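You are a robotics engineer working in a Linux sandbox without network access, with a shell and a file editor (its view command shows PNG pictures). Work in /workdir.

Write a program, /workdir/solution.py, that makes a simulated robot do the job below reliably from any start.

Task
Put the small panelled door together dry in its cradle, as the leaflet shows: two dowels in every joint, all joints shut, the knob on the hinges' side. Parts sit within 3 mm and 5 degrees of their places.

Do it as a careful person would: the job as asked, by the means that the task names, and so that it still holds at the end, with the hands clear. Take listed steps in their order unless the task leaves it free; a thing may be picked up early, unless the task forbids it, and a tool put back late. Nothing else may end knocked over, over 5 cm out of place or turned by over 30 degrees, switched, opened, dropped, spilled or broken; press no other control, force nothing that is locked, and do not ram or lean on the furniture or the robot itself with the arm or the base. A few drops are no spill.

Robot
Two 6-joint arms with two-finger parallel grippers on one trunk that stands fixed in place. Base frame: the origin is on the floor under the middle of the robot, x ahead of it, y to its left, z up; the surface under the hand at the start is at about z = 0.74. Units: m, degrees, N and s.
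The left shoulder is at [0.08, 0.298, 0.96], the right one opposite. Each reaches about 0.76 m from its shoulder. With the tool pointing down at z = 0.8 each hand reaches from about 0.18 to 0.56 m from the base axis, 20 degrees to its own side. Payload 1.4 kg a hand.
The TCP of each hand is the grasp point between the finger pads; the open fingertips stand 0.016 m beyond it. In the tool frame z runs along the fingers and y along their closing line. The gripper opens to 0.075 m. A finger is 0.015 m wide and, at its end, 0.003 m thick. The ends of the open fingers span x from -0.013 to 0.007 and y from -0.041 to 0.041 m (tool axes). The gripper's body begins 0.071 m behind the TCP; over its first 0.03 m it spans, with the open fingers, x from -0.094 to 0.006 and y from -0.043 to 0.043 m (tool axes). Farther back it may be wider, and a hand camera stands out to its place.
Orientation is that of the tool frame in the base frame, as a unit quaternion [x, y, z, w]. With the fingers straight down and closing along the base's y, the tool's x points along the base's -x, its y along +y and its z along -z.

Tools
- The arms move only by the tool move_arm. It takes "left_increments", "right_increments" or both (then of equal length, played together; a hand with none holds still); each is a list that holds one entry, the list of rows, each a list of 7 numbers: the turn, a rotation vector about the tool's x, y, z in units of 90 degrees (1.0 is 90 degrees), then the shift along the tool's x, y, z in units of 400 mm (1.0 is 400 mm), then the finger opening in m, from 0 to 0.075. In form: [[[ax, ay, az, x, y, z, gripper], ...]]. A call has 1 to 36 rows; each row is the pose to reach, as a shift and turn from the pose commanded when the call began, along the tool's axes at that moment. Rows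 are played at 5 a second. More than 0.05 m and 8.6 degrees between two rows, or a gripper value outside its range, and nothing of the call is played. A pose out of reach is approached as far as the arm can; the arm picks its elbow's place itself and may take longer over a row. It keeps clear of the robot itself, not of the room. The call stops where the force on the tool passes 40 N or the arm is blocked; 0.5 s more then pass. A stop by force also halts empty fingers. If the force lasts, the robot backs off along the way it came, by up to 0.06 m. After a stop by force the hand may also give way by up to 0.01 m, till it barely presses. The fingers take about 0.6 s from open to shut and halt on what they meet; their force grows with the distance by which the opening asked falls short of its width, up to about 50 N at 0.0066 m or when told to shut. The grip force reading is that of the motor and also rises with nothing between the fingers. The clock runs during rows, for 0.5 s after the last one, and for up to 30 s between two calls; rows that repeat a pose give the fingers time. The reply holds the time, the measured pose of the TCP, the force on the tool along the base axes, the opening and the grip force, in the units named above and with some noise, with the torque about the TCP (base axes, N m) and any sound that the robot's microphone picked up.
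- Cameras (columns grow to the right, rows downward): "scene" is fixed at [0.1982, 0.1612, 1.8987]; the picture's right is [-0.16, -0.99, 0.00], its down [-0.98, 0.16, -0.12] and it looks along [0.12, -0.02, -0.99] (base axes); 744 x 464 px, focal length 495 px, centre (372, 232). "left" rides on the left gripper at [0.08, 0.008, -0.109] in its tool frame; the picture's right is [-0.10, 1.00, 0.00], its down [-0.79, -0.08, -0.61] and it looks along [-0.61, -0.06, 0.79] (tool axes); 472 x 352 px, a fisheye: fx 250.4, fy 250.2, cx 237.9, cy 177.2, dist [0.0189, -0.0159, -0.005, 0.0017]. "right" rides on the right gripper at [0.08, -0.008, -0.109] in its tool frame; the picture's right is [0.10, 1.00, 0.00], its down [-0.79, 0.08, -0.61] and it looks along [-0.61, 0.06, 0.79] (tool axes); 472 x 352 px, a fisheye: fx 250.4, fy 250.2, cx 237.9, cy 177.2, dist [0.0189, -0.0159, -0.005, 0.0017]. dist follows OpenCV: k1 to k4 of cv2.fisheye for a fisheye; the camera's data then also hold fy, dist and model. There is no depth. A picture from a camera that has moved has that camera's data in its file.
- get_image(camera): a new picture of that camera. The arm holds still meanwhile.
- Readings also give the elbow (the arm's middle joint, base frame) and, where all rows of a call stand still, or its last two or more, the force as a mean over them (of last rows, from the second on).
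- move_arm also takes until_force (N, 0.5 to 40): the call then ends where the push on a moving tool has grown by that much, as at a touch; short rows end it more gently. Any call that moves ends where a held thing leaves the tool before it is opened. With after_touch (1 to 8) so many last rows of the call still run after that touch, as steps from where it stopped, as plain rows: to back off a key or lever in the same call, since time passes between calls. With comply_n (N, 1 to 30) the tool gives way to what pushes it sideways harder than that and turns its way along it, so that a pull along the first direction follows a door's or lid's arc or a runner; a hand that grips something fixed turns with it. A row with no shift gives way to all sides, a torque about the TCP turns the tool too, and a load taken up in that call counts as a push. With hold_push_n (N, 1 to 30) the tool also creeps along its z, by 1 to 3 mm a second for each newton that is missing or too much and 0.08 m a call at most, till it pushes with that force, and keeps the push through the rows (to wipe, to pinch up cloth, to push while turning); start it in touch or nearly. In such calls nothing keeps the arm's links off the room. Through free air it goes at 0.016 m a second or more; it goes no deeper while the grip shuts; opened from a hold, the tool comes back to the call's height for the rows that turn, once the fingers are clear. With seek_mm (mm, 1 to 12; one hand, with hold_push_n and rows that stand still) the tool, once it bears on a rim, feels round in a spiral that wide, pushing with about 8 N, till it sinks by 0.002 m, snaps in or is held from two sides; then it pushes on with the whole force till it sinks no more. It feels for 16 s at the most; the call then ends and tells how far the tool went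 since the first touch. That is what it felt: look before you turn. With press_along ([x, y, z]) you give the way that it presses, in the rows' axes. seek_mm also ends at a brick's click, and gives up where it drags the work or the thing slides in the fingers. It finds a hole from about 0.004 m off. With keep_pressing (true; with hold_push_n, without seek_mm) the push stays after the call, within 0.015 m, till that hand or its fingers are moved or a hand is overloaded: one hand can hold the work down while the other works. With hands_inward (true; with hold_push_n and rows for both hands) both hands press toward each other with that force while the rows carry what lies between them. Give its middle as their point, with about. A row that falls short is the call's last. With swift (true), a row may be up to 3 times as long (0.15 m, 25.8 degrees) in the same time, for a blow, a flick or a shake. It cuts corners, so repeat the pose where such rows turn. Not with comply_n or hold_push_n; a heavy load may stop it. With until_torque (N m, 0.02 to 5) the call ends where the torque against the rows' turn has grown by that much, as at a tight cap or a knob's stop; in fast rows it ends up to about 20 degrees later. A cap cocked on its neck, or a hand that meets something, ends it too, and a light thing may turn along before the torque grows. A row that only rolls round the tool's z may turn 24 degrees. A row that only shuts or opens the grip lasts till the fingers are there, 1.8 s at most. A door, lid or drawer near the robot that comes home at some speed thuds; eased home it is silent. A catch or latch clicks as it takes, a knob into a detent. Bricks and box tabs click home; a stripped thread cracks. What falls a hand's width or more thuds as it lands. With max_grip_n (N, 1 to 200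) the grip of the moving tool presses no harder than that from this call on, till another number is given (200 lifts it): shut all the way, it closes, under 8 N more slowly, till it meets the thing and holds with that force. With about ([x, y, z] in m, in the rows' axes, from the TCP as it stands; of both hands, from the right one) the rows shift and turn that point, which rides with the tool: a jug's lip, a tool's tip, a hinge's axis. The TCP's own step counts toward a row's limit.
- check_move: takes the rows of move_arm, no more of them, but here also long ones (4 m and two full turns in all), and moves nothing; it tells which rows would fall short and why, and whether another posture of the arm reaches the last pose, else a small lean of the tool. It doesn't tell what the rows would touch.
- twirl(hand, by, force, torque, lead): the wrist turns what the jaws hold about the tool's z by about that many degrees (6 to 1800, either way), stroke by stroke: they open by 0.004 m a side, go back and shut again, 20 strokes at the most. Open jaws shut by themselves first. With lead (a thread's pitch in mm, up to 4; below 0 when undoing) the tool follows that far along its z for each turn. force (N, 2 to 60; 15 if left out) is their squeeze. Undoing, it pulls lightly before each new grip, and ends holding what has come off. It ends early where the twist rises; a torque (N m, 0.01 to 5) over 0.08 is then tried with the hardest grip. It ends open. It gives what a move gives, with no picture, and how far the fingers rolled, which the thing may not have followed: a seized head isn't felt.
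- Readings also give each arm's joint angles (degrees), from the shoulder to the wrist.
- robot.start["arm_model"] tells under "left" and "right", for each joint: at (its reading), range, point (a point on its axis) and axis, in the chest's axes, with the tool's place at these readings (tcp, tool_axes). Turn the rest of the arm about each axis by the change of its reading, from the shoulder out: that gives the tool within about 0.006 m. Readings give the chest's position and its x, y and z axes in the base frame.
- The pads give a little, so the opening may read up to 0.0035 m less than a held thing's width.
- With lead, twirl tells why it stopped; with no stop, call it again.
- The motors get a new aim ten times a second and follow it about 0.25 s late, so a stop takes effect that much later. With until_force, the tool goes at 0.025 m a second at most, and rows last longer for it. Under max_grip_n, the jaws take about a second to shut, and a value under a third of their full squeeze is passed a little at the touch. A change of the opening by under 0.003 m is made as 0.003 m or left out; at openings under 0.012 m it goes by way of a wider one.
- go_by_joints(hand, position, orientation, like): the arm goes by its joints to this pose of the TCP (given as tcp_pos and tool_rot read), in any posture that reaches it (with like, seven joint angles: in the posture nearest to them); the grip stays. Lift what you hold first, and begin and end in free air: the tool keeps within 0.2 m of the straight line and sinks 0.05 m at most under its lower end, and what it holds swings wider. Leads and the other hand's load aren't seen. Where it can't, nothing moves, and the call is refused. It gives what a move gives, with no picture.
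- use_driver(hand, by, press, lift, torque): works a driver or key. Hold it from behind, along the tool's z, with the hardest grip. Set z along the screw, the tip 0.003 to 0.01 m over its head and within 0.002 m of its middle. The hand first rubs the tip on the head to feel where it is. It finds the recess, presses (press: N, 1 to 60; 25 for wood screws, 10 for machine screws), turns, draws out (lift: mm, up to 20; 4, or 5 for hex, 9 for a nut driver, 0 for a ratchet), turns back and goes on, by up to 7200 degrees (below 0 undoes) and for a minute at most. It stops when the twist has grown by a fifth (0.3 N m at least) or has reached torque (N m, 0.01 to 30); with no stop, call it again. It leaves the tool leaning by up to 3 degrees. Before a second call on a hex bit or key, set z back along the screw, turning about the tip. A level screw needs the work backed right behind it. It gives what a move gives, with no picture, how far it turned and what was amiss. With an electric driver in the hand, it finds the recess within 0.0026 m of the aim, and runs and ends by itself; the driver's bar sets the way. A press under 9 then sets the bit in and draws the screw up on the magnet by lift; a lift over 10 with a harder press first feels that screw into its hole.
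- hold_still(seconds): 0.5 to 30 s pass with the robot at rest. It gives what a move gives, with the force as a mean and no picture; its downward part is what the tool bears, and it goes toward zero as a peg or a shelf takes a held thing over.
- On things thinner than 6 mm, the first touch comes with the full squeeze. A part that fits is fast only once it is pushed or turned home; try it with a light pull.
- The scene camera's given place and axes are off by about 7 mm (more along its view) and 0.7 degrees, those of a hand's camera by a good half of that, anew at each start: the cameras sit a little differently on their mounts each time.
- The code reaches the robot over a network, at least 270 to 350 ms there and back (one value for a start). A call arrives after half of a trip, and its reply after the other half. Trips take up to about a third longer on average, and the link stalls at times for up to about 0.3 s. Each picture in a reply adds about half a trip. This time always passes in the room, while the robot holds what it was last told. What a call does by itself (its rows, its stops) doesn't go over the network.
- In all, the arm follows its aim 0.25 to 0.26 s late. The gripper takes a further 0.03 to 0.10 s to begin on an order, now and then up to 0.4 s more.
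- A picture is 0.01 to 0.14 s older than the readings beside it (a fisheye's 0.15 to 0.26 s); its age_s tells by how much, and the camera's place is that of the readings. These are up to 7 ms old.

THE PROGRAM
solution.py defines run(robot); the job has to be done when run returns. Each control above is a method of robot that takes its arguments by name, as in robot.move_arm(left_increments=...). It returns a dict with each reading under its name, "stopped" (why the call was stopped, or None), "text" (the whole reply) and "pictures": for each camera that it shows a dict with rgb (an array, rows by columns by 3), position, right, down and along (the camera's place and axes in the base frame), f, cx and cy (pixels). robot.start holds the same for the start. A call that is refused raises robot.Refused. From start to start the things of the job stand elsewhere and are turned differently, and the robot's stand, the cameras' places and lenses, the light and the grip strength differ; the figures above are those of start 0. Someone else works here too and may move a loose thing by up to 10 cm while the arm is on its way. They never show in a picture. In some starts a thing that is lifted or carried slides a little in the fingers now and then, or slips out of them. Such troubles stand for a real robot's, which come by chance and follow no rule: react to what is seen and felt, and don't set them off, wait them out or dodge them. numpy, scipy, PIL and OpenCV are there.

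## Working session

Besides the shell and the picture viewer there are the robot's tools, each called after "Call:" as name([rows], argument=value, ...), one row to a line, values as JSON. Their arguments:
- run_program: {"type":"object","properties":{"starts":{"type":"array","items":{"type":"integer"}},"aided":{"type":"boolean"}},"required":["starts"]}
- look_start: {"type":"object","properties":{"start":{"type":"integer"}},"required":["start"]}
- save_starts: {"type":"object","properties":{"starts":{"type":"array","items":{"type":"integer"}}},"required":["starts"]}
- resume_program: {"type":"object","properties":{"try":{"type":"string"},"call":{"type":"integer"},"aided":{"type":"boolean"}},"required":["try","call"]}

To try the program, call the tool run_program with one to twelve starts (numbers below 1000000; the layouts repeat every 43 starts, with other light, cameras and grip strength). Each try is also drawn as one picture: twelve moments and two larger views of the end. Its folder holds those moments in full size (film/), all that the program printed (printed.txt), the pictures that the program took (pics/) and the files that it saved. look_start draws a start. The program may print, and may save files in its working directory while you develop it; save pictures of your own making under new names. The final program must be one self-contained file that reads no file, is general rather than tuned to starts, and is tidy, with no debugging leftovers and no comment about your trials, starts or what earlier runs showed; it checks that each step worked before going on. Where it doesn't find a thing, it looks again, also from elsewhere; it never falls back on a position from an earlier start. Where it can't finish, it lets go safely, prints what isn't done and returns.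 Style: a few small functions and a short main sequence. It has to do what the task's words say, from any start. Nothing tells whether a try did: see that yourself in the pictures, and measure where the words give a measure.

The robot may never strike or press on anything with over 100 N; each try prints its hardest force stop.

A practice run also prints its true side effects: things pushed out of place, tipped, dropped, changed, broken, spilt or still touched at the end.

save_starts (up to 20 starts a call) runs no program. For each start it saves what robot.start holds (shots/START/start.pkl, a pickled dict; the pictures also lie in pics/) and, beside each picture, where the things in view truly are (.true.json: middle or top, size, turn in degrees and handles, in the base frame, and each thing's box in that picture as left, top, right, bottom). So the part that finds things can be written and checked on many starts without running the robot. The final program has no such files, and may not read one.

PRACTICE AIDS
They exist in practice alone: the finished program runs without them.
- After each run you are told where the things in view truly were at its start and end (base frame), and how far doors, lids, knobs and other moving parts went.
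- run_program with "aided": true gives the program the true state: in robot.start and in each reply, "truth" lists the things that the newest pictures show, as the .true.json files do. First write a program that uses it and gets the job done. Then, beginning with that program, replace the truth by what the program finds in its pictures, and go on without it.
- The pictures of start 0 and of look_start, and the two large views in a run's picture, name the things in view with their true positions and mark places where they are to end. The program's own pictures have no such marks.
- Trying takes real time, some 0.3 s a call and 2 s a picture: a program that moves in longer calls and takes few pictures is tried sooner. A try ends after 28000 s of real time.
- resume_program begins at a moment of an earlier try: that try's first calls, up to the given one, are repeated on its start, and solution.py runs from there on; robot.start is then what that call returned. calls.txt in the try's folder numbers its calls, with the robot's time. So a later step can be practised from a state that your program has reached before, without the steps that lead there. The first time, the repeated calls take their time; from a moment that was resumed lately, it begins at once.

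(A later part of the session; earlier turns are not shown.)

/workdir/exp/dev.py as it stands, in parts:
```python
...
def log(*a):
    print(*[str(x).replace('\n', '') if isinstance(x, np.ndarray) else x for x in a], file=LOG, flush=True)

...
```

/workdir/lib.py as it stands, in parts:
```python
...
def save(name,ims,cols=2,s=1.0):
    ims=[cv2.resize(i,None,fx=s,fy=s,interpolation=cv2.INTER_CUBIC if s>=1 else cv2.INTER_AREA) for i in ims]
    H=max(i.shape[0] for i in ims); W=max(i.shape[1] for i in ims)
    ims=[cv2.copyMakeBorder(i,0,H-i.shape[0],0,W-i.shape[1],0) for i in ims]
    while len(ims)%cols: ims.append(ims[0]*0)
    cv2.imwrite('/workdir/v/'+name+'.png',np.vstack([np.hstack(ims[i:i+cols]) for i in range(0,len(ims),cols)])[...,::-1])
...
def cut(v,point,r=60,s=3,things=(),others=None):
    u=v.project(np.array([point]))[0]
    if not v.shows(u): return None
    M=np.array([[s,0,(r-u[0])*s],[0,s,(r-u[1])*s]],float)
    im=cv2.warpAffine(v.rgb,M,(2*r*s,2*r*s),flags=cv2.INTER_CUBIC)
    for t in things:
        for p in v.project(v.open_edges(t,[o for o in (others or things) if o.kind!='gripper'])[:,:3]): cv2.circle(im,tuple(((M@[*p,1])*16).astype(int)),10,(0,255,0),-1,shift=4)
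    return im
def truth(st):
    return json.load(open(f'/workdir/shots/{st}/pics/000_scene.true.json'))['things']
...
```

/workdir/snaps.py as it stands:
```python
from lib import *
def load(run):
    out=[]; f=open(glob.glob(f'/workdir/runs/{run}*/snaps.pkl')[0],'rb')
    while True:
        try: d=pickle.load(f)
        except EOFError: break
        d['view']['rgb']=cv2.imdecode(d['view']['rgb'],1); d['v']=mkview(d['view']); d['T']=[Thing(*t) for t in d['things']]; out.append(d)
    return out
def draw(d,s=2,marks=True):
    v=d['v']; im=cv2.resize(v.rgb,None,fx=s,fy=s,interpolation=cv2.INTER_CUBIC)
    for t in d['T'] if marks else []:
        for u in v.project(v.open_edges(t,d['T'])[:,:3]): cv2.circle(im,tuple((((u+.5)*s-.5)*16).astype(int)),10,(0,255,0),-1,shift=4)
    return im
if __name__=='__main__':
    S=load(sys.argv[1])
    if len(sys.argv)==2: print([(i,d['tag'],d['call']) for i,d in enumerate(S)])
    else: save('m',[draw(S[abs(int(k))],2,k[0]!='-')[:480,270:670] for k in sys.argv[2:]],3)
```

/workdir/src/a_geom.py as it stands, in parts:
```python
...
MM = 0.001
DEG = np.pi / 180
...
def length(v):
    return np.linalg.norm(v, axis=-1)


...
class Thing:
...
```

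```bash
cd /workdir && cat lib.py t11.py t19.py ed.py; cat runs/036_start26/printed.txt; tail -3 runs/036_start26/calls.txt; cat runs/036_start42/printed.txt; ./L 036_start1/ | head -40
```

```text
import glob,pickle,json,sys,time
for f in sorted(glob.glob('/workdir/src/[a-w]_*.py')): exec(compile(open(f).read(),f,'exec'))
np.set_printoptions(precision=2,suppress=True,linewidth=180)
def save(name,ims,cols=2,s=1.0):
    ims=[cv2.resize(i,None,fx=s,fy=s,interpolation=cv2.INTER_CUBIC if s>=1 else cv2.INTER_AREA) for i in ims]
    H=max(i.shape[0] for i in ims); W=max(i.shape[1] for i in ims)
    ims=[cv2.copyMakeBorder(i,0,H-i.shape[0],0,W-i.shape[1],0) for i in ims]
    while len(ims)%cols: ims.append(ims[0]*0)
    cv2.imwrite('/workdir/v/'+name+'.png',np.vstack([np.hstack(ims[i:i+cols]) for i in range(0,len(ims),cols)])[...,::-1])
def mkview(d):
    v=View.__new__(View); v.__dict__=dict(d,layers={}); v.gripper=d['gripper'] and Thing('gripper',*d['gripper']); return v
def overlay(v,things,s=2,col=(255,0,0),others=None):
    im=cv2.resize(v.rgb,None,fx=s,fy=s,interpolation=cv2.INTER_CUBIC)
    for t in things:
        e=v.open_edges(t,[o for o in (others or things) if o.kind!='gripper'])
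        for u in v.project(carry(t.T,e[:,:3])): cv2.circle(im,tuple((((u+.5)*s-.5)*16).astype(int)),10,col,-1,shift=4)
    return im
UNIT=np.array([MM]*3+[DEG]*3)
def log(*a): print(*a)
def cut(v,point,r=60,s=3,things=(),others=None):
    u=v.project(np.array([point]))[0]
    if not v.shows(u): return None
    M=np.array([[s,0,(r-u[0])*s],[0,s,(r-u[1])*s]],float)
    im=cv2.warpAffine(v.rgb,M,(2*r*s,2*r*s),flags=cv2.INTER_CUBIC)
    for t in things:
        for p in v.project(v.open_edges(t,[o for o in (others or things) if o.kind!='gripper'])[:,:3]): cv2.circle(im,tuple(((M@[*p,1])*16).astype(int)),10,(0,255,0),-1,shift=4)
    return im
def truth(st):
    return json.load(open(f'/workdir/shots/{st}/pics/000_scene.true.json'))['things']
def views_of(st):
    return [mkview(d) for d in pickle.load(open(f'/workdir/runs/019_start{st}/cal.pkl','rb'))['views']]
# dry run of the planner and the routes on the true layouts
from t9 import *
import lib
def log(*a): pass
lib.log=log
def dry(st):
    bench=pose(p=(*B[st][:2,3],.74)); H=hands_for(st,bench); T=things_for(st,bench); t0=time.time()
    ks=[k for k in T if k.kind=='knob stile'][0]
    if (ks.T[0,0]>0)==(st in (3,5,11,12,14,30,37,39)): ks.T=ks.T@HALF_TURN
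    ks.T[:3,3]+=ks.T[:3,0]*0.011
    for k in T:
        if k.kind=='dowel': square_up(k)
    job=Job.__new__(Job); job.hands=H; job.door=list(CRADLE); job.loose=[k for k in T if k.kind!='hinge stile']; job.busy=None
    job.steps=[LOWER_DOWELS,RAILS,PANELS,UPPER_DOWELS,[in_door('knob stile',0,177.5)]]
    for h in H:
        h.q=h.aim=h.parked()
        def travel(w,step=0,h=h):
            if len(w): h.q=h.aim=w[-1]
        h.travel=travel
    out=[]
    for goals in job.steps:
        o=[]
        for n in range(14):
            goals=[g for g in goals if g not in job.door]
            if not goals: break
            if not any(t.kind==g.kind for t in job.loose for g in goals): job.door+=goals; break
            try:
                m=next_move(H,job.things,job.loose,goals); h=m.hand; tag='%s%s%.0f'%('' if m.goal in goals else '~'+m.thing.kind[0],h.side[0].upper(),m.cost)
                o.append(tag)
                if m.thing.kind in('panel','knob stile'): o[-1]+='(%s)'%desc(m)[6:].replace(' ','')
                h.gap=h.opening=0.03
                job.go(h,shifted(m.start,(m.thing.points()[:,2].max()+.018-h.lowest(m.start))*UP),opening=m.grip.width+.016)
                h.q=h.near(m.start); h.gap=m.grip.width; h.opening=0; job.loose.remove(m.thing); h.load=Thing(m.thing.kind,inv(m.start)@m.thing.T)
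                home=job.seated(m); h.tip=carry(inv(home),m.goal.foot())
                job.go(h,shifted(home,(WAY_IN[m.goal.family]+.025)*UP))
                h.q=h.near(home); h.load=None; h.tip=np.zeros(3); h.gap=h.opening=m.grip.width+.008
                (job.door if m.goal in goals else job.loose).append(m.goal)
            except Trouble as e:
                o.append('!!'+str(e)+str([(t.at/MM).round().tolist() for t in job.loose if t.family==goals[0].family])+str([g.at[1] for g in goals])); job.door+=goals
                for h in H: h.load=None; h.tip=np.zeros(3); h.q=h.parked()
        out.append(' '.join(o))
    print('%2d %.2f %5.2f'%(st,*bench[:2,3]),' | '.join(out),'%.0fs'%(time.time()-t0),flush=True)
for st in map(int,sys.argv[1:]): dry(st)
from t9 import *
def setup(st):
    bench=pose(p=(*B[st][:2,3],.74)); H=hands_for(st,bench); T=things_for(st,bench)
    ks=[k for k in T if k.kind=='knob stile'][0]
    if (ks.T[0,0]>0)==(st in (3,5,11,12,14,30,37,39)): ks.T=ks.T@HALF_TURN
    ks.T[:3,3]+=ks.T[:3,0]*0.011
    return H,[k for k in T if k.kind!='hinge stile'],[*CRADLE,Thing('trunk',inv(bench))],bench
def gd(g): G=g.T; return 'y%d p%d z%d'%(np.arctan2(-G[0,1],G[1,1])/DEG,np.arcsin(G[2,0]*-1)/DEG,G[2,3]/MM)+' %d'%(G[1,3]/MM)
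def show(P,t,fn):
    for h in P.hands:
        c=sorted(((fn(h,t,g)[0]+g.cost,gd(g)) for g in GRIPS[t.family]))
        print('   ',h.side[0],[(round(float(a),1),b) for a,b in c if a<1e9][:9])
if __name__=='__main__':
  for st in (3,26,32):
    H,T,F,b=setup(st); pp=[k for k in T if k.kind=='panel']; P=Planner(H,F+RAILS+pp)
    for k in pp: print(st,'panel',carry(b,k.at),'yaw %.0f'%(np.arctan2(k.T[1,0],k.T[0,0])/DEG)); show(P,k,P.take)
    for k in PANELS: print(st,'goal',k.at); show(P,k,P.put)
def sub(f,a,b):
    f='/workdir/src/'+f if '/' not in f else f
    s=open(f).read(); assert s.count(a)==1,(f,a,s.count(a)); open(f,'w').write(s.replace(a,b))
def between(f,a,b,new):
    f='/workdir/src/'+f if '/' not in f else f
    s=open(f).read(); assert s.count(a)==1,(f,a,s.count(a)); i=s.index(a); j=s.index(b,i); open(f,'w').write(s[:i]+new+s[j:])
73 132.0 s move_arm
74 133.1 s move_arm
75 133.4 s get_imagegrep: /workdir/runs/036_start1/*/log.txt: No such file or directory
```

```bash
cd /workdir && cat > L <<'E'
#!/bin/sh
grep -v -e "^    ~" -e '^    [a-z]' -e '^      steer' -e '^  sight' -e '^  File' -e '~~' -e '^^^^' /workdir/runs/$1/log.txt | cut -c1-170
E
./L 036_start1 | tail -30; cat t9.py | head -40; free -m
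```

```text
  locate [ 0.   0.3  0.1  0.1 -0.1 -0.1] 0.89 391 seat [-0.2  0.1 -0. ] 0.85 69
  press 7 0 [ 1.9 -0.1 18.5] [ 0.  -0.4  0.2] [0.7 0.1 6.5]
  press 13 12 [ 2.3  0.6 13.2] [ 0.3 -0.4 -0.8] [ 1.1 -0.3 11. ]
  press 16 12 [2.3 1.5 9.6] [ 0.6 -0.5 -0.3] [ 1.2  0.4 14.1]
  press 19 12 [2.6 1.4 3.6] [ 0.5 -0.7 -0.5] [ 1.9 -0.8 16.1]
  press 22 12 [0.9 1.6 0.5] [ 0.6 -0.3 -0.8] [ 2.2  1.  20.9]
  press 25 12 [1.1 1.7 0.4] [ 0.6 -0.3 -1. ] [ 0.   0.2 23.2]
  press 8 0 [2.3 1.  0.6] [ 0.4 -0.5 -0.5] [0.8 0.1 8. ]
  press 0 0 [ 0.7  0.4 -0.1] [ 0.4 -0.5 -0.4] [ 1.8  0.2 -0. ]
== checkpoint 119 t=241
MOVE @119 left dowel [ 133.1 -112.4   20.4] yaw -29 pitch 32 -> [   0. -114.   45.] yaw -30 pitch 32 cost 5.4
  truth new 123 dowel [495. 284. 785.] 0.0 1
  hover [-0.2  0.6  0.7  0.1  0.1  0.1] 0.92 48
  shut 8.7 [ 0.   0.2  1.7  0.1 -0.1 -0.1]
  load [ 0.2  0.   0.4  0.   0.  -0. ] 0.68 32 slid [-0.2  1.4  1.2] 0.77 
  load [-0.1 -0.1  0.6  0.   0.5 -0. ] 0.81 32 slid [-0.1  2.   1.2] 0.66 
  load [-0.  -0.   0.1  0.   0.  -0. ] 0.72 32 slid [-0.1  0.3  0.5] 0.76 
  locate [-0.6 -1.  -0.3 -0.1 -0.2 -0.2] 0.86 250 seat [-0.1 -0.  -0. ] 0.85 80
  load [-0.  -0.   0.1  0.   0.  -0. ] 0.74 32 slid [-0.   0.2  0.3] 0.73 
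  locate [-0.6 -0.5 -0.3 -0.1 -0.2 -0.1] 0.84 256 seat [-0.1 -0.2 -0. ] 0.93 73
  press 7 0 [ 2.  -0.2 19.9] [-0.1 -0.3  0.1] [-0.8  0.2  5.8]
  press 13 12 [ 0.5 -0.2 14.4] [ 0.2 -0.1 -0.5] [ 1.7 -0.3 10.8]
  press 16 12 [ 1.  -0.1 11.4] [ 0.4 -0.2 -0.8] [ 1.4 -0.9 15. ]
  press 19 12 [ 0.6 -0.2  6.1] [ 0.3 -0.1 -0.6] [ 1.8 -0.9 16.4]
   !! 153 time: 303.3 left_tcp_pos: [0.4893, 0.0597, 0.8036] left_tool_rot: [0.246, 0.927, -0.107, 0.263] left_wrist_force: [-1.1, 0.0, 0.2] left_torque: [0.04, -0.07, 0.
  trouble with a load: the left arm was stopped: stopped in row 16 (left hand): the arm was blocked; the commanded pose is now the measured one
TROUBLE the left arm was stopped: stopped in row 16 (left hand): the arm was blocked; the commanded pose is now the measured one @ 155
  truth new 162 dowel [495.  56. 784.] -46.0 0
left 13 26 [-435.8  125.5  219.7] [-0.   1.3 -0.1 -0.1  3.  -1.4]
right 12 22 [-439.3 -470.2  219.7] [ 0.   0.6 -0.1 -0.8 -0.6 -0.8]
from lib import *
B=pickle.load(open('benches.pkl','rb'))
class Rb: pass
def hands_for(st,bench):
    rb=Rb(); rb.start=pickle.load(open(f'shots/{st}/start.pkl','rb')); H=[Hand(rb,s) for s in ('left','right')]
    for h in H: h.stand=inv(bench)@h.foot
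    return H
def things_for(st,bench):
    out=[]
    for x in truth(st):
        kind={'fluted dowel':'dowel','twin-grooved rail':'middle rail','plywood door panel':'panel'}.get(x['name'],x['name'])
        if kind not in SHAPES: continue
        R=rz((x['yaw']-90)*DEG)@ry(x['tilt']*DEG) if kind!='dowel' else rz(x['yaw']*DEG)@ry(x['tilt']*DEG)
        T=inv(bench)@pose(R,x['centre']); out.append(Thing(kind,T))
    return out
def at(kind,y,z,R=np.eye(3)): return Thing(kind,pose(R,(0,y*MM,z*MM)))



def desc(m):
    if m.hand is None: return '   ---      '
    G=m.grip.T; return '%s%4.1f p%+3.0f d%2.0f'%(m.hand.side[0].upper(),m.cost,np.arctan2(G[2,0]*-1,-G[2,2])/DEG,m.thing.shape.points[:,2].max()/MM-G[2,3]/MM)
if __name__=='__main__':
  for x,y,st in sorted((round(b[0,3],2),round(b[1,3],2),k) for k,b in B.items()):
    bench=pose(p=(*B[st][:2,3],.74)); H=hands_for(st,bench); T=things_for(st,bench); t=time.time()
    fixed=[*CRADLE,Thing('trunk',inv(bench))]
    big=[k for k in T if k.kind!='dowel']; o=[]
    P=Planner(H,fixed+big+D1)
    for g in RL: o+=[min((P.direct(k,g) for k in big if k.kind==g.kind),key=lambda m:m.cost)]
    o+=[max((min((P.direct(k,g) for g in RL if k.kind==g.kind),key=lambda m:m.cost) for k in big if 'rail' in k.kind),key=lambda m:m.cost)]
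    big=[k for k in big if 'rail' not in k.kind]; P=Planner(H,fixed+big+RL)
    pp=[k for k in big if k.kind=='panel']
    o+=min(([P.direct(a,PN[0]),P.direct(b,PN[1])] for a,b in (pp,pp[::-1])),key=lambda l:min(l[0].cost,99)+min(l[1].cost,99))
    ks=[k for k in big if k.kind=='knob stile'][0]
    if (ks.T[0,0]>0)==(st in (3,5,11,12,14,30,37,39)): ks.T=ks.T@HALF_TURN
    o+=[Planner(H,fixed+[ks]+RL+PN+D2).direct(ks,KS)]
    print('%2d %.2f %5.2f'%(st,x,y),'|'.join(map(desc,o[1:])),'%.0fs'%(time.time()-t),flush=True)
               total        used        free      shared  buff/cache   available
Mem:            3984         293        3779          13          71        3691
Swap:              0           0           0
```

```bash
cd /workdir && sed -i "s#glob.glob(f'/workdir/runs/{run}\*/snaps.pkl')\[0\]#sorted(glob.glob(f'/workdir/runs/{run}*/snaps.pkl'))[0]#" snaps.py && OMP_NUM_THREADS=1 python t21.py 036_start26 2>&1 | cut -c1-150 | tail -50
```

```text
24 (108, 108)
    leaflet [ 198.83 -358.34   10.  ] tilt 0 0.75 0 0.35873272727272726 True (353, 360) 8s
    rack [  19.99 -325.32   11.  ] tilt 0 0.87 0 0.32293274111675135 True (358, 483) 11s
    knob stile [-150.26 -240.17   22.5 ] tilt 0 0.79 0 0.36856302521008405 True (320, 483) 14s
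    knob [array([17, 17, 16]), array([24, 24, 24])] (347, 483) 14s
    stand [-61.48 356.52  14.  ] tilt 0 0.64 0 0.28604496402877694 True (347, 483) 17s
    panel 0.66 1186 (347, 483) 17s
    panel 0.63 1417 (347, 483) 17s
    rail [-155.02  229.08   55.  ] tilt 0 0.81 0 0.3154868913857678 True (347, 483) 18s
    rail [-175.09   24.45   55.  ] tilt 0 0.83 0 0.35753695324283563 True (347, 483) 18s
    rail [-117.64   95.78   55.  ] tilt 0 0.81 0 0.2873401759530792 True (347, 483) 19s
    dowel [ -90.53 -470.21   20.95] tilt 1 0.77 0 0.49737109415201064 [ True] (337, 483) 21s
    dowel [  81.24 -140.1    20.41] tilt 0 0.96 0 0.46882998877279636 [ True] (340, 483) 22s
    dowel [ -71.19 -314.92   19.71] tilt 1 0.69 0 0.4635640164615719 [ True] (340, 483) 22s
    dowel [-231.05 -270.08   20.21] tilt 0 0.74 0 0.46784441009154 [ True] (340, 483) 22s
    dowel [-75.89 -96.24  20.11] tilt 0 0.96 0 0.4918704447952093 [ True] (340, 483) 22s
    dowel [ 124.14 -143.78   20.6 ] tilt 1 0.96 0 0.42030387394618773 [ True] (340, 483) 22s
    dowel [  98.   -358.75   20.31] tilt 1 0.7 0 0.3847445019473437 [ True] (340, 483) 22s
    dowel [ 101.11 -396.12   20.36] tilt 1 0.72 0 0.40313337717767755 [ True] (340, 483) 22s
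    dowel [ 153.4  -309.7    20.88] tilt 1 0.8 0 0.3512862798577201 [ True] (340, 483) 23s
    dowel [-34.2  -74.06  26.53] tilt 1 0.81 0 0.4025251903944466 [ True] (340, 483) 23s
    dowel [ 39.11 -62.92  26.05] tilt 1 0.86 0 0.3331448145096733 [ True] (340, 483) 23s
    dowel [ -46.5  -134.04   20.63] tilt 1 0.73 0 0.29585743363995765 [ True] (340, 483) 23s
    grooves [ 0.83 -0.03] (340, 483) 23s
    grooves [0.63 0.82] (340, 483) 23s
    grooves [0.78 0.02] (340, 483) 24s
21 (340, 483) 23.507306109
```

```bash
cd /workdir && for s in 1 2 5 7 8 12 16 18 23 31; do echo "== $s"; grep -B4 -A0 "trouble with a load" runs/036_start$s/log.txt | grep -v '!!' | cut -c1-130; done
```

```text
== 1
  press 13 12 [ 0.5 -0.2 14.4] [ 0.2 -0.1 -0.5] [ 1.7 -0.3 10.8]
  press 16 12 [ 1.  -0.1 11.4] [ 0.4 -0.2 -0.8] [ 1.4 -0.9 15. ]
  press 19 12 [ 0.6 -0.2  6.1] [ 0.3 -0.1 -0.6] [ 1.8 -0.9 16.4]
  trouble with a load: the left arm was stopped: stopped in row 16 (left hand): the arm was blocked; the commanded pose is now the
== 2
      steer -4 [ 0.1 -0.   1.9] [-0.  -0.2 -0.1  0.1  0.1  0.1]
  press 7 0 [ 0.7 -0.5 16.6] [-0.1 -0.1 -0.1] [-0.6 -0.1  6.7]
  press 13 12 [-0.3 -0.   9.8] [-0.7 -0.2 -0.4] [ 1.9  2.9 10.2]
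  trouble with a load: the right arm was stopped: stopped in row 16 (right hand): the arm was blocked; the commanded pose is now t
--
  press 7 0 [ 0.1  1.3 17.7] [ 0.1 -0.2  0.1] [-0.4 -1.3  5.6]
  press 13 12 [-0.8  1.4 12. ] [-0.3 -0.4 -0.5] [-1.6 -3.8  9.5]
  press 16 12 [-0.5  1.6  8.4] [-0.2 -0.6 -0.4] [ 1.6  3.9 15.4]
  trouble with a load: the right arm was stopped: stopped in row 16 (right hand): the arm was blocked; the commanded pose is now t
== 5
  press 16 12 [ 0.3 -0.7  3.2] [-0.7 -0.  -0.7] [-0.5 -0.6 13.7]
  press 19 12 [ 1.6 -1.2  3. ] [-0.6 -0.6 -1.2] [ 0.4 -1.2 18.3]
  press 22 12 [ 1.2 -1.2  1.7] [-0.5 -0.4 -1.4] [ 0.7 -0.6 21.6]
  trouble with a load: the right arm was stopped: stopped in row 16 (right hand): the arm was blocked (hand on something outside);
--
  press 7 0 [-0.5  0.2 17.9] [-0.1  0.1 -0.1] [ 1.4 -0.4  7.5]
  press 13 12 [-3.7  0.   9.2] [ 0.3  1.  -0.8] [ 2.4 -0.8 10.2]
  press 16 12 [-2.4 -1.1  2.8] [ 0.3  0.4 -1. ] [ 2.   0.  14.1]
  trouble with a load: the left arm was stopped: stopped in row 16 (left hand): the arm was blocked (hand on something outside); t
--
      steer -1.5 [0.8 0.3 1.4] [-0.  -0.3  0.4 -0.4 -0.  -0.1]
      steer -4 [1.2 0.6 4.3] [-0.  -0.9  1.1 -1.  -0.1 -0.1]
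  press 7 0 [ 1.4  0.7 23.1] [ 0.1 -0.3 -0. ] [ 0.6 -0.3  6.3]
  trouble with a load: the right arm was stopped: stopped in row 17 (right hand): the arm was blocked; the commanded pose is now t
== 7
  press 16 12 [ 0.8 -4.8 10.6] [-1.2 -0.1 -0.6] [ 3.  -0.7 12. ]
  press 19 12 [-0.9 -5.   5.5] [-1.2  0.4 -1. ] [ 2.8 -0.6 16.6]
  press 22 12 [-0.1 -4.7  1.7] [-1.1  0.1 -1.2] [ 3.2  0.5 20. ]
  trouble with a load: the left arm was stopped: stopped in row 16 (left hand): the arm was blocked (hand on something outside); t
--
  press 7 0 [ 0.2  0.  17. ] [ 0.1 -0.2  0.1] [1.1 0.7 6.8]
  press 13 12 [ 1.1 -1.5 10.4] [-0.3 -0.3 -0.8] [ 0.6  1.3 10. ]
  press 16 12 [0.3 0.7 2.8] [-0.2 -0.3 -0.4] [-1.4 -0.5 14.3]
  trouble with a load: the right arm was stopped: stopped in row 16 (right hand): the arm was blocked (hand on something outside);
--
  press 12 12 [-1.7 -4.5  1.8] [-1.   0.6 -0.2] [-1.  -0.1 10.8]
  press 16 12 [-1.5 -5.6  2.3] [-1.2  0.1 -0.4] [-1.   0.2 15.7]
  press 19 12 [-1.3 -5.8  3. ] [-1.1  0.2 -0.3] [-0.5 -0.2 18.4]
  trouble with a load: the left arm was stopped: stopped in row 16 (left hand): the arm was blocked; the commanded pose is now the
== 8
== 12
== 16
  press 13 12 [ 1.   1.1 14. ] [ 0.4 -0.2 -0.6] [2.1 0.1 9.4]
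  press 16 12 [1.2 0.5 6.5] [ 0.2 -0.1 -0.4] [ 1.3  0.2 12.4]
  press 19 12 [ 2.6 -0.4  3.3] [ 0.1 -0.6 -1.2] [ 1.4  0.3 16.6]
  trouble with a load: the left arm was stopped: stopped in row 16 (left hand): the arm was blocked (hand on something outside); t
--
  thread 13 [ 2.9 -1.5] [[ 2.4 -3.1] [ 2.2 -3. ]] [-2.9 -3.  -0. ]
  thread 13 [ 2.8 -1.4] [[ 3.4 -2.5] [ 3.6 -2.4]] [-2.8 -3.3  0.2]
  thread 13 [ 2.8 -1.2] [[ 3.  -1.9] [ 3.1 -1.9]] [-2.6 -3.   0.1]
  thread 13 [ 3. -1.] [[ 3.2 -2.6] [ 3.4 -2.5]] [-2.7 -3.4  0.2]
  trouble with a load: the panel does not go in
== 18
  press 7 0 [ 0.2  0.6 20.9] [ 0.3 -0.1  0.1] [1.9 1.7 9.3]
  press 13 12 [-0.3 -1.1 13.7] [-0.6 -0.1 -0.5] [-1.9 -1.8 11.3]
  press 16 12 [-0.3 -0.8  5.5] [-0.5 -0.1 -0.2] [-0.5  0.5 14.4]
  trouble with a load: the right arm was stopped: stopped in row 16 (right hand): the arm was blocked (hand on something outside);
== 23
== 31
  press 16 12 [-0.6 -2.2  3.6] [-0.6  0.7  0. ] [ 0.2  2.4 14.2]
  press 19 12 [ 1.4 -0.8  2.9] [-0.4 -0.1 -0.1] [-1.   1.2 17.9]
  press 22 12 [ 1.1 -0.7  1.6] [-0.3 -0.1  0. ] [ 1.3  0.  22.3]
  press 25 12 [ 1.2 -0.9  0.3] [-0.3 -0.1 -0. ] [ 0.6  1.9 24.5]
  trouble with a load: the robot refused a move: row 6 steps farther than a row can; nothing moved
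```

```bash
cd /workdir && ./L 036_start8 | grep -v "truth new" | tail -45
```

```text
  seen dowel [-136.  155.] -1.2 [-0.1 -0.3 -0.8 -0.  -0.  -0. ] 0.84 34
  seen dowel [-114.  155.] -2.5 [-0.4 -0.  -0.7 -0.  -0.   0. ] 0.84 52
  seen dowel [-11. 155.] -0.6 [ 0.3  0.2 -0.4 -0.   0.   0. ] 0.91 32
  seen dowel [136. 155.] -0.1 [-0.6  0.6  0.3 -0.  -0.   0. ] 0.91 43
  seen dowel [114. 155.] 2.1 [-0.1  0.   2.3  0.  -0.   0. ] 0.79 42
  seen dowel [ 11. 155.] -1.1 [-0.   0.3 -0.9 -0.  -0.  -0. ] 1.0 30
AGAIN MOVE @902 left dowel [ -0.1 114.  157.3] yaw -60 pitch 20 -> [  0. 114. 155.] yaw -60 pitch 20 cost 2.6
  hover [-0.  -0.1  0.   0.  -0.   0. ] 0.42 28
  shut 8.5 [-0.1 -0.1  0.1 -0.1  0.   0. ]
  load [ 0.1 -0.   0.   0.  -0.  -0. ] 0.83 6 slid [-0.   0.1 -0.1] 0.83 
  press 16 12 [0.6 1.  0.7] [ 0.2 -0.2 -0.9] [ 1.1  0.2 14.1]
  press 19 12 [1.  0.9 0.7] [ 0.3 -0.5 -0.7] [-2.6  1.  17.9]
  press 8 0 [ 0.7  0.5 -0.4] [ 0.4 -0.3 -0.3] [-0.5  0.3  5.1]
  press 0 0 [-0.3 -0.1 -0.5] [ 0.2 -0.2 -0.3] [-1.1  0.  -0.2]
  seen middle rail [  0. 100.] -0.4 [ 0.1  0.1 -0.1 -0.1 -0.   0.7] 0.76 347
  seen end rail [-125.  100.] -0.1 [-0.1 -0.1  0.1 -0.1 -0.1  0.5] 0.73 337
  seen end rail [125. 100.] -0.8 [ 0.2  0.1 -0.4 -0.1 -0.1  0.7] 0.67 337
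  seen panel [-62.5  99. ] 0.0 [-0.6  0.1  1.2  0.  -0.1 -0.2] 0.61 227
  seen panel [62.5 99. ] 0.8 [-0.3  0.6  0.6  0.  -0.1 -0.1] 0.67 227
  seen dowel [-136.  155.] -0.8 [-0.  -0.2 -0.6  0.  -0.  -0. ] 0.92 36
  seen dowel [-114.  155.] -2.2 [-0.3 -0.  -1.  -0.  -0.   0. ] 0.89 52
  seen dowel [-11. 155.] -0.6 [ 0.3  0.3 -0.6  0.   0.   0. ] 0.93 33
  seen dowel [136. 155.] -0.1 [-0.6  0.6  0.3 -0.  -0.   0. ] 0.91 43
  seen dowel [ 11. 155.] -1.1 [ 0.   0.4 -1.  -0.  -0.  -0. ] 0.96 30
  seen dowel [114. 155.] -1.5 [ 0.1 -0.1 -1.   0.   0.   0. ] 0.77 44
MOVE @926 left knob stile [-135.3  -84.8   22.5] yaw -99 pitch -0 -> [  0.    0.  177.5] yaw -90 pitch -0 cost 4.1
  hover [ 1.3 -1.2 -0.5 -0.4 -1.1 -0. ] 0.95 162
  shut 23.7 [-0.9  0.9 -0.7  0.3  0.  -0.3]
  load [ 0.1  0.   0.2 -0.1 -0.1  0.1] 0.95 55 slid [ 0.   0.5 -0.3] 0.97 
  load [-0.3  0.   0.4 -0.  -0.1  0. ] 1.0 55 slid [-0.3  0.5 -0.3] 1.0 
  load [-0.1 -0.   0.1 -0.   0.  -0. ] 0.96 54 slid [-0.2  0.3 -0.2] 0.96 
  locate [-0.1 -1.3 -0.   0.   0.2  0.1] 1.0 98 seat [0. 0. 0.] 0.0 0
  load [-0.  -0.   0.1 -0.   0.   0. ] 0.99 54 slid [-0.1  0.3 -0.2] 0.98 
  locate [ -2.3  -0.6 -11.2   0.2  -0.7   0.1] 0.82 100 seat [0. 0. 0.] 0.0 0
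  press 7 0 [-1.4 -0.4  6. ] [ 0.2  1.  -0.2] [-0.1 -0.5  2.5]
  press 12 12 [-0.4 -4.5 -0.4] [-1.2  0.6 -0.3] [-2.8  2.5  6.7]
  press 16 12 [-0.2 -6.2 -2.4] [-2.1  0.2 -0.1] [-1.8  2.6 13.3]
  press 8 0 [-0.7 -6.3 -3.1] [-2.1  0.3  0.1] [ 0.4 -0.6  7.6]
  press 0 0 [-1.2 -5.3 -3.2] [-1.9  0.3 -0.1] [ 0.   0.4 -0. ]
== checkpoint 961 t=1885
  seen middle rail [  0. 100.] 1.6 [-0.  -0.1  0.5  0.1 -0.1  0.2] 0.76 228
  seen end rail [-125.  100.] -0.6 [-0.1 -0.  -0.3 -0.  -0.1 -0.2] 0.81 262
  seen end rail [125. 100.] 1.4 [-0.2 -0.   0.5 -0.2 -0.1  0.3] 0.74 262
  seen knob stile [  0.  177.5] 12.0 [ 0.1 -1.7 -0.  -0.4 -0.  -0.2] 0.2 411
END []
```

```bash
cd /workdir && cat > t22.py <<'E'
from snaps import *
S=load(sys.argv[1]); idx=list(map(int,sys.argv[2:]))
if not idx: print([(i,d['tag'],d['call']) for i,d in enumerate(S)][-14:])
else: save('m',[draw(S[k],2) for k in idx],2,0.75)
E
OMP_NUM_THREADS=1 python t22.py 036_start8; OMP_NUM_THREADS=1 python t22.py 036_start8 -5 -3 -2 -1
```

```text
[(181, 'door', 902), (182, 'hover', 905), (183, 'load', 914), (184, 'door', 926), (185, 'door', 926), (186, 'hover', 929), (187, 'load', 939), (188, 'load', 942), (189, 'load', 944), (190, 'goal', 944), (191, 'load', 949), (192, 'goal', 949), (193, 'door', 968), (194, 'door', 968)]
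```

View /workdir/v/m.png

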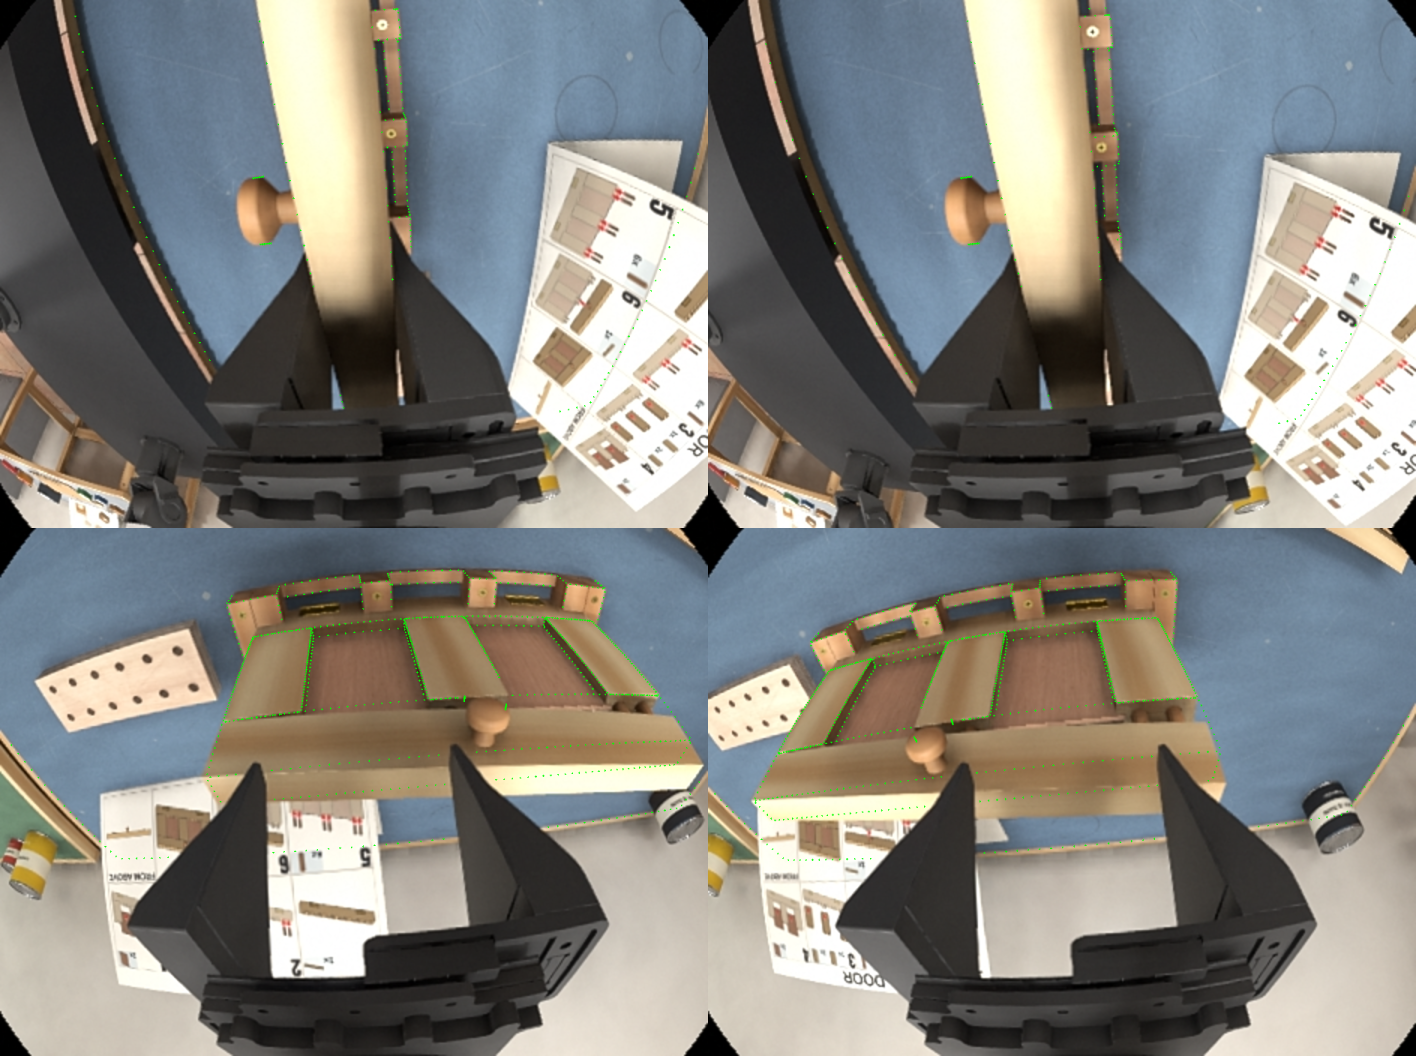

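```bash
cd /workdir && for r in 036_start2 034_start0; do ./L $r | grep -v "truth new" | grep -A24 "MOVE.*knob stile" | tail -24; done; for s in 1 2 5 7 8 12 16 18 23 31; do echo $s $(tail -1 runs/036_start$s/log.txt | cut -c1-150); done
```

```text
MOVE @939 left knob stile [-168.9 -212.9   22.5] yaw -93 pitch 15 -> [  0.    0.  177.5] yaw -90 pitch 15 cost 5.1
  hover [ 1.5 -1.1  0.1 -0.4 -0.8 -0.1] 0.98 157
  shut 23.8 [-0.3  0.2 -1.5 -0.1 -0.   0.1]
  load [-0.3  0.   0.5 -0.1  0.2 -0.2] 0.86 74 slid [-0.4  0.8 -0. ] 0.87 
  load [-0.1  0.   0.  -0.   0.2  0. ] 0.89 76 slid [-0.1  0.   0.1] 0.88 
  load [-0.2  0.1  0.2 -0.   0.1 -0. ] 0.86 75 slid [-0.4  0.3  0.1] 0.95 
  locate [-0.8 -1.1 -1.   0.   0.2 -0. ] 0.91 46 seat [0. 0. 0.] 0.0 0
  load [-0.1 -0.   0.   0.   0.  -0. ] 0.96 74 slid [-0.3  0.1 -0. ] 0.96 
  locate [-0.3 -0.6 -0.7 -0.   0.2  0. ] 0.91 46 seat [0. 0. 0.] 0.0 0
  press 7 0 [-2.1 -0.8  7.3] [ 0.1  1.1 -0.3] [0.3 0.4 1.9]
  press 12 12 [ 0.3 -2.8  1.1] [-0.6  0.4 -0.3] [ 0.7 -0.2 10.1]
  press 16 12 [ 0.  -3.8  0. ] [-1.4  0.4 -0.3] [-1.2  2.9 14. ]
  press 19 12 [ 0.4 -4.1 -0.5] [-1.9  0.4 -0.2] [-2.4  3.4 16.1]
  press 8 0 [ 0.2 -3.6 -1.1] [-1.7  0.5 -0.2] [-2.1  2.8  5. ]
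  press 0 0 [-0.1 -2.4 -1.4] [-1.4  0.5 -0.1] [-1.2  1.6 -1. ]
== checkpoint 975 t=2036
  seen end rail [125. 100.] -1.6 [ 0.2  0.2 -1.2 -0.1 -0.1 -0.1] 0.75 262
  seen middle rail [  0. 100.] -1.0 [-0.1 -0.  -0.3  0.  -0.1 -0.2] 0.64 228
  seen end rail [-125.  100.] -2.0 [ 0.  -0.1 -1.2 -0.1 -0.1  0.1] 0.72 262
  seen knob stile [  0.  177.5] 0.1 [-0.  -0.1  0.1  0.  -0.3  0.1] 0.84 411
END []
MOVE @718 left knob stile [-149.2 -267.8   22.5] yaw -89 pitch -0 -> [  0.    0.  177.5] yaw -90 pitch -0 cost 4.6
  hover [ 0.5 -2.2 -0.3 -0.3 -0.6 -0.1] 0.98 164 tool-hover [ 1.8  0.6  2.5 -0.5  0.3  0.1]
  shut 23.7 [-0.4 -0.2  0.2  0.1 -0.  -0.2]
  load [-0.  -0.1 -0.5  0.   0.   0.1] 0.99 55
  slide [ 0.5  0.  -1.3  0.   1.   0. ]
  load [ 0.2 -0.  -0.2  0.1 -0.1 -0. ] 1.0 55
  load [ 0.1  0.  -0.1  0.   0.  -0. ] 0.98 54
  locate [ 0.1 -0.4 -0.1  0.   0.2  0. ] 0.97 94 seat [0. 0. 0.] 0.0 0
  load [-0.  -0.   0.1  0.  -0.   0. ] 0.98 55
  locate [-0.5 -0.6 -0.4  0.1  0.3 -0. ] 0.98 98 seat [0. 0. 0.] 0.0 0
  press 7 0 [-2.2 -1.6  7.2] [-0.5  1.1 -0.1] [0.1 0.8 2.3]
  press 13 0 [-0.4 -1.7  2.5] [-0.7  0.6 -0.2] [ 2.6 -1.2 13.1]
  press 16 12 [-0.2 -2.9 -0.8] [-2.3  0.3 -0.4] [-2.1  2.3 14.6]
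  press 19 12 [ 0.2 -3.2 -2. ] [-2.4  0.4 -0.3] [-1.3  3.  17.2]
  press 8 0 [-1.1 -2.8 -2.6] [-2.3  0.3 -0.2] [2.1 0.3 9. ]
  press 0 0 [-1.5 -1.9 -2.9] [-1.7  0.3 -0. ] [1.3 0.1 1.5]
== checkpoint 752 t=1436
1 right 12 22 [-439.3 -470.2 219.7] [ 0. 0.6 -0.1 -0.8 -0.6 -0.8]
2 END []
5 END [['dowel', 'dowel'], ['knob stile']]
7 END [['middle rail', 'end rail'], ['panel', 'panel'], ['dowel', 'dowel', 'dowel', 'dowel', 'dowel', 'dowel'], ['knob stile']]
8 END []
12 END [['middle rail'], ['panel', 'panel'], ['dowel', 'dowel', 'dowel', 'dowel', 'dowel', 'dowel'], ['knob stile']]
16 END [['panel'], ['dowel', 'dowel', 'dowel', 'dowel', 'dowel', 'dowel'], ['knob stile']]
18 END [['dowel', 'dowel', 'dowel', 'dowel', 'dowel', 'dowel'], ['knob stile']]
23 END [['dowel', 'dowel', 'dowel', 'dowel', 'dowel'], ['end rail', 'middle rail', 'end rail'], ['panel', 'panel'], ['dowel', 'dowel', 'dowel', 'dowel',
31 END [['dowel', 'dowel'], ['knob stile']]
```

```bash
cd /workdir && for d in runs/036_* runs/035_*; do echo $d $(grep "grooves" $d/log.txt | head -3 | tr -d '\n' | sed 's/grooves//g') '|' $(grep "shades" $d/log.txt | tr -d '\n' | sed 's/shades//g'); done; grep -B8 -A3 -m1 "grooves" runs/036_start12/log.txt | head -0; grep " rail \[" runs/036_start12/log.txt | head -12 | cut -c1-140
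```

```text
runs/036_start1 [-0. 0.6] [-0.1 0.8] [0.6 0.6] |
runs/036_start12 [0.7 0. ] [ 0.6 -0.1] [-0.2 0.1] | end rail [65.9 11.5] end rail [65.5 7. ]
runs/036_start16 [0.8 0.1] [0.8 0.8] [ 0.8 -0.1] | middle rail [58.3 75.7] end rail [80.8 -6.7] end rail [59.1 -7.1]
runs/036_start18 [0.7 0.1] [0. 0.8] [0.7 0.3] | end rail [66.5 1.9] middle rail [53.2 57. ] end rail [78.4 -7. ] end rail [81.4 -5.6]
runs/036_start2 [0.9 0.8] [0.7 0.1] [ 0.8 -0. ] | end rail [80.3 11.1] middle rail [80.1 74.4] end rail [ 75.5 -20. ]
runs/036_start23 [ 0.7 -0. ] [0.8 0.6] [0. 0.8] |
runs/036_start26 |
runs/036_start31 [0.7 0.9] [0. 0.6] [0.1 0.8] | end rail [ 87.5 -20. ] middle rail [68. 84.1] end rail [74.3 10. ]
runs/036_start42 |
runs/036_start5 [0.8 0.7] [0.7 0.1] [-0. 0.8] | end rail [79.7 -2.8] middle rail [58.2 57.2] end rail [84. 16.]
runs/036_start7 [-0. 0.6] [0.7 0.8] [-0. 0.6] | end rail [61.6 -7.4]
runs/036_start8 [0. 0.7] [-0. 0.5] [0.8 0.6] | middle rail [80.9 -9.5] end rail [66. 7.7] end rail [89.1 -1.8]
runs/035_start4 [0.7 0.5] [0.8 0.1] [-0. 0.8] | end rail [78.9 13.7] end rail [77.1 -2.4] middle rail [80.5 -1.6]
runs/035_start6 [-0.1 0.5] [0.6 0.8] [-0. 0.9] | end rail [57.8 5.3] middle rail [84.8 78.9] end rail [59.1 -7.1]
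    rail [-18.4 361.7  55. ] tilt 0 0.67 0 0.27944481605351174 True
    rail [175.4 451.6  55. ] tilt 0 0.56 0 0.20700619834710746 True
    rail [ 14.2 533.8  55. ] tilt 0 0.51 0 0.17689949748743716 True
MOVE @320 left end rail [-18.4 361.7  55. ] yaw -33 pitch 15 -> [  0. 125. 100.] yaw -0 pitch 15 cost 1.3
  shades end rail [65.9 11.5]
MOVE @384 left end rail [175.4 451.6  55. ] yaw -1 pitch 40 -> [   0. -125.  100.] yaw -90 pitch 40 cost 4.5
  truth new 388 end rail [444. 245. 840.] -90.0 0
  shades end rail [65.5  7. ]
  truth new 430 end rail [444.  -4. 840.] 90.0 0
    earlier end rail [ 14.5 532.8  55. ] 0.65 False
  seen end rail [125. 100.] -0.1 [-0.2  0.   0.2  0.   0.  -0. ] 0.66 511
  seen end rail [-125.  100.] -0.3 [ 0.1 -0.  -0.2  0.   0.1  0. ] 0.67 511
```

```bash
cd /workdir && cat > t23.py <<'E'
from snaps import *
run=sys.argv[1]; S=[d for d in load(run) if d['tag']=='survey']; views=[d['v'] for d in S if d['call']==S[0]['call']]
st=pickle.load(open(sorted(glob.glob(f'runs/{run}/state_*.pkl'),key=lambda f:int(f.split('_')[-1][:-4]))[0],'rb'))
T=[Thing(*t) for t in st['loose']]; p=np.array([*map(float,sys.argv[2:5])])*MM
t=min(T,key=lambda t:length(t.at-p)); print(t.kind,t.at/MM,np.arctan2(t.T[1,0],t.T[0,0])/DEG)
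ims=[i for v in views if (i:=cut(v,t.at,int(sys.argv[5]),4,[t],T)) is not None]
print(len(ims)); save('m',ims[:8],4)
E
OMP_NUM_THREADS=1 python t23.py 036_start12 14 534 55 45; python -c "
from lib import *
print([(t['name'],t['centre'],t['yaw']) for t in truth(12) if 'rail' in t['name'] or 'hinge' in t['name']])"
```

```text
end rail [ 14.21 533.81  55.  ] -99.5452404728658
10
[('end rail', [0.427, 0.482, 0.795], -124.0), ('twin-grooved rail', [0.461, 0.654, 0.795], 180.0), ('end rail', [0.621, 0.572, 0.795], 179.0)]
```

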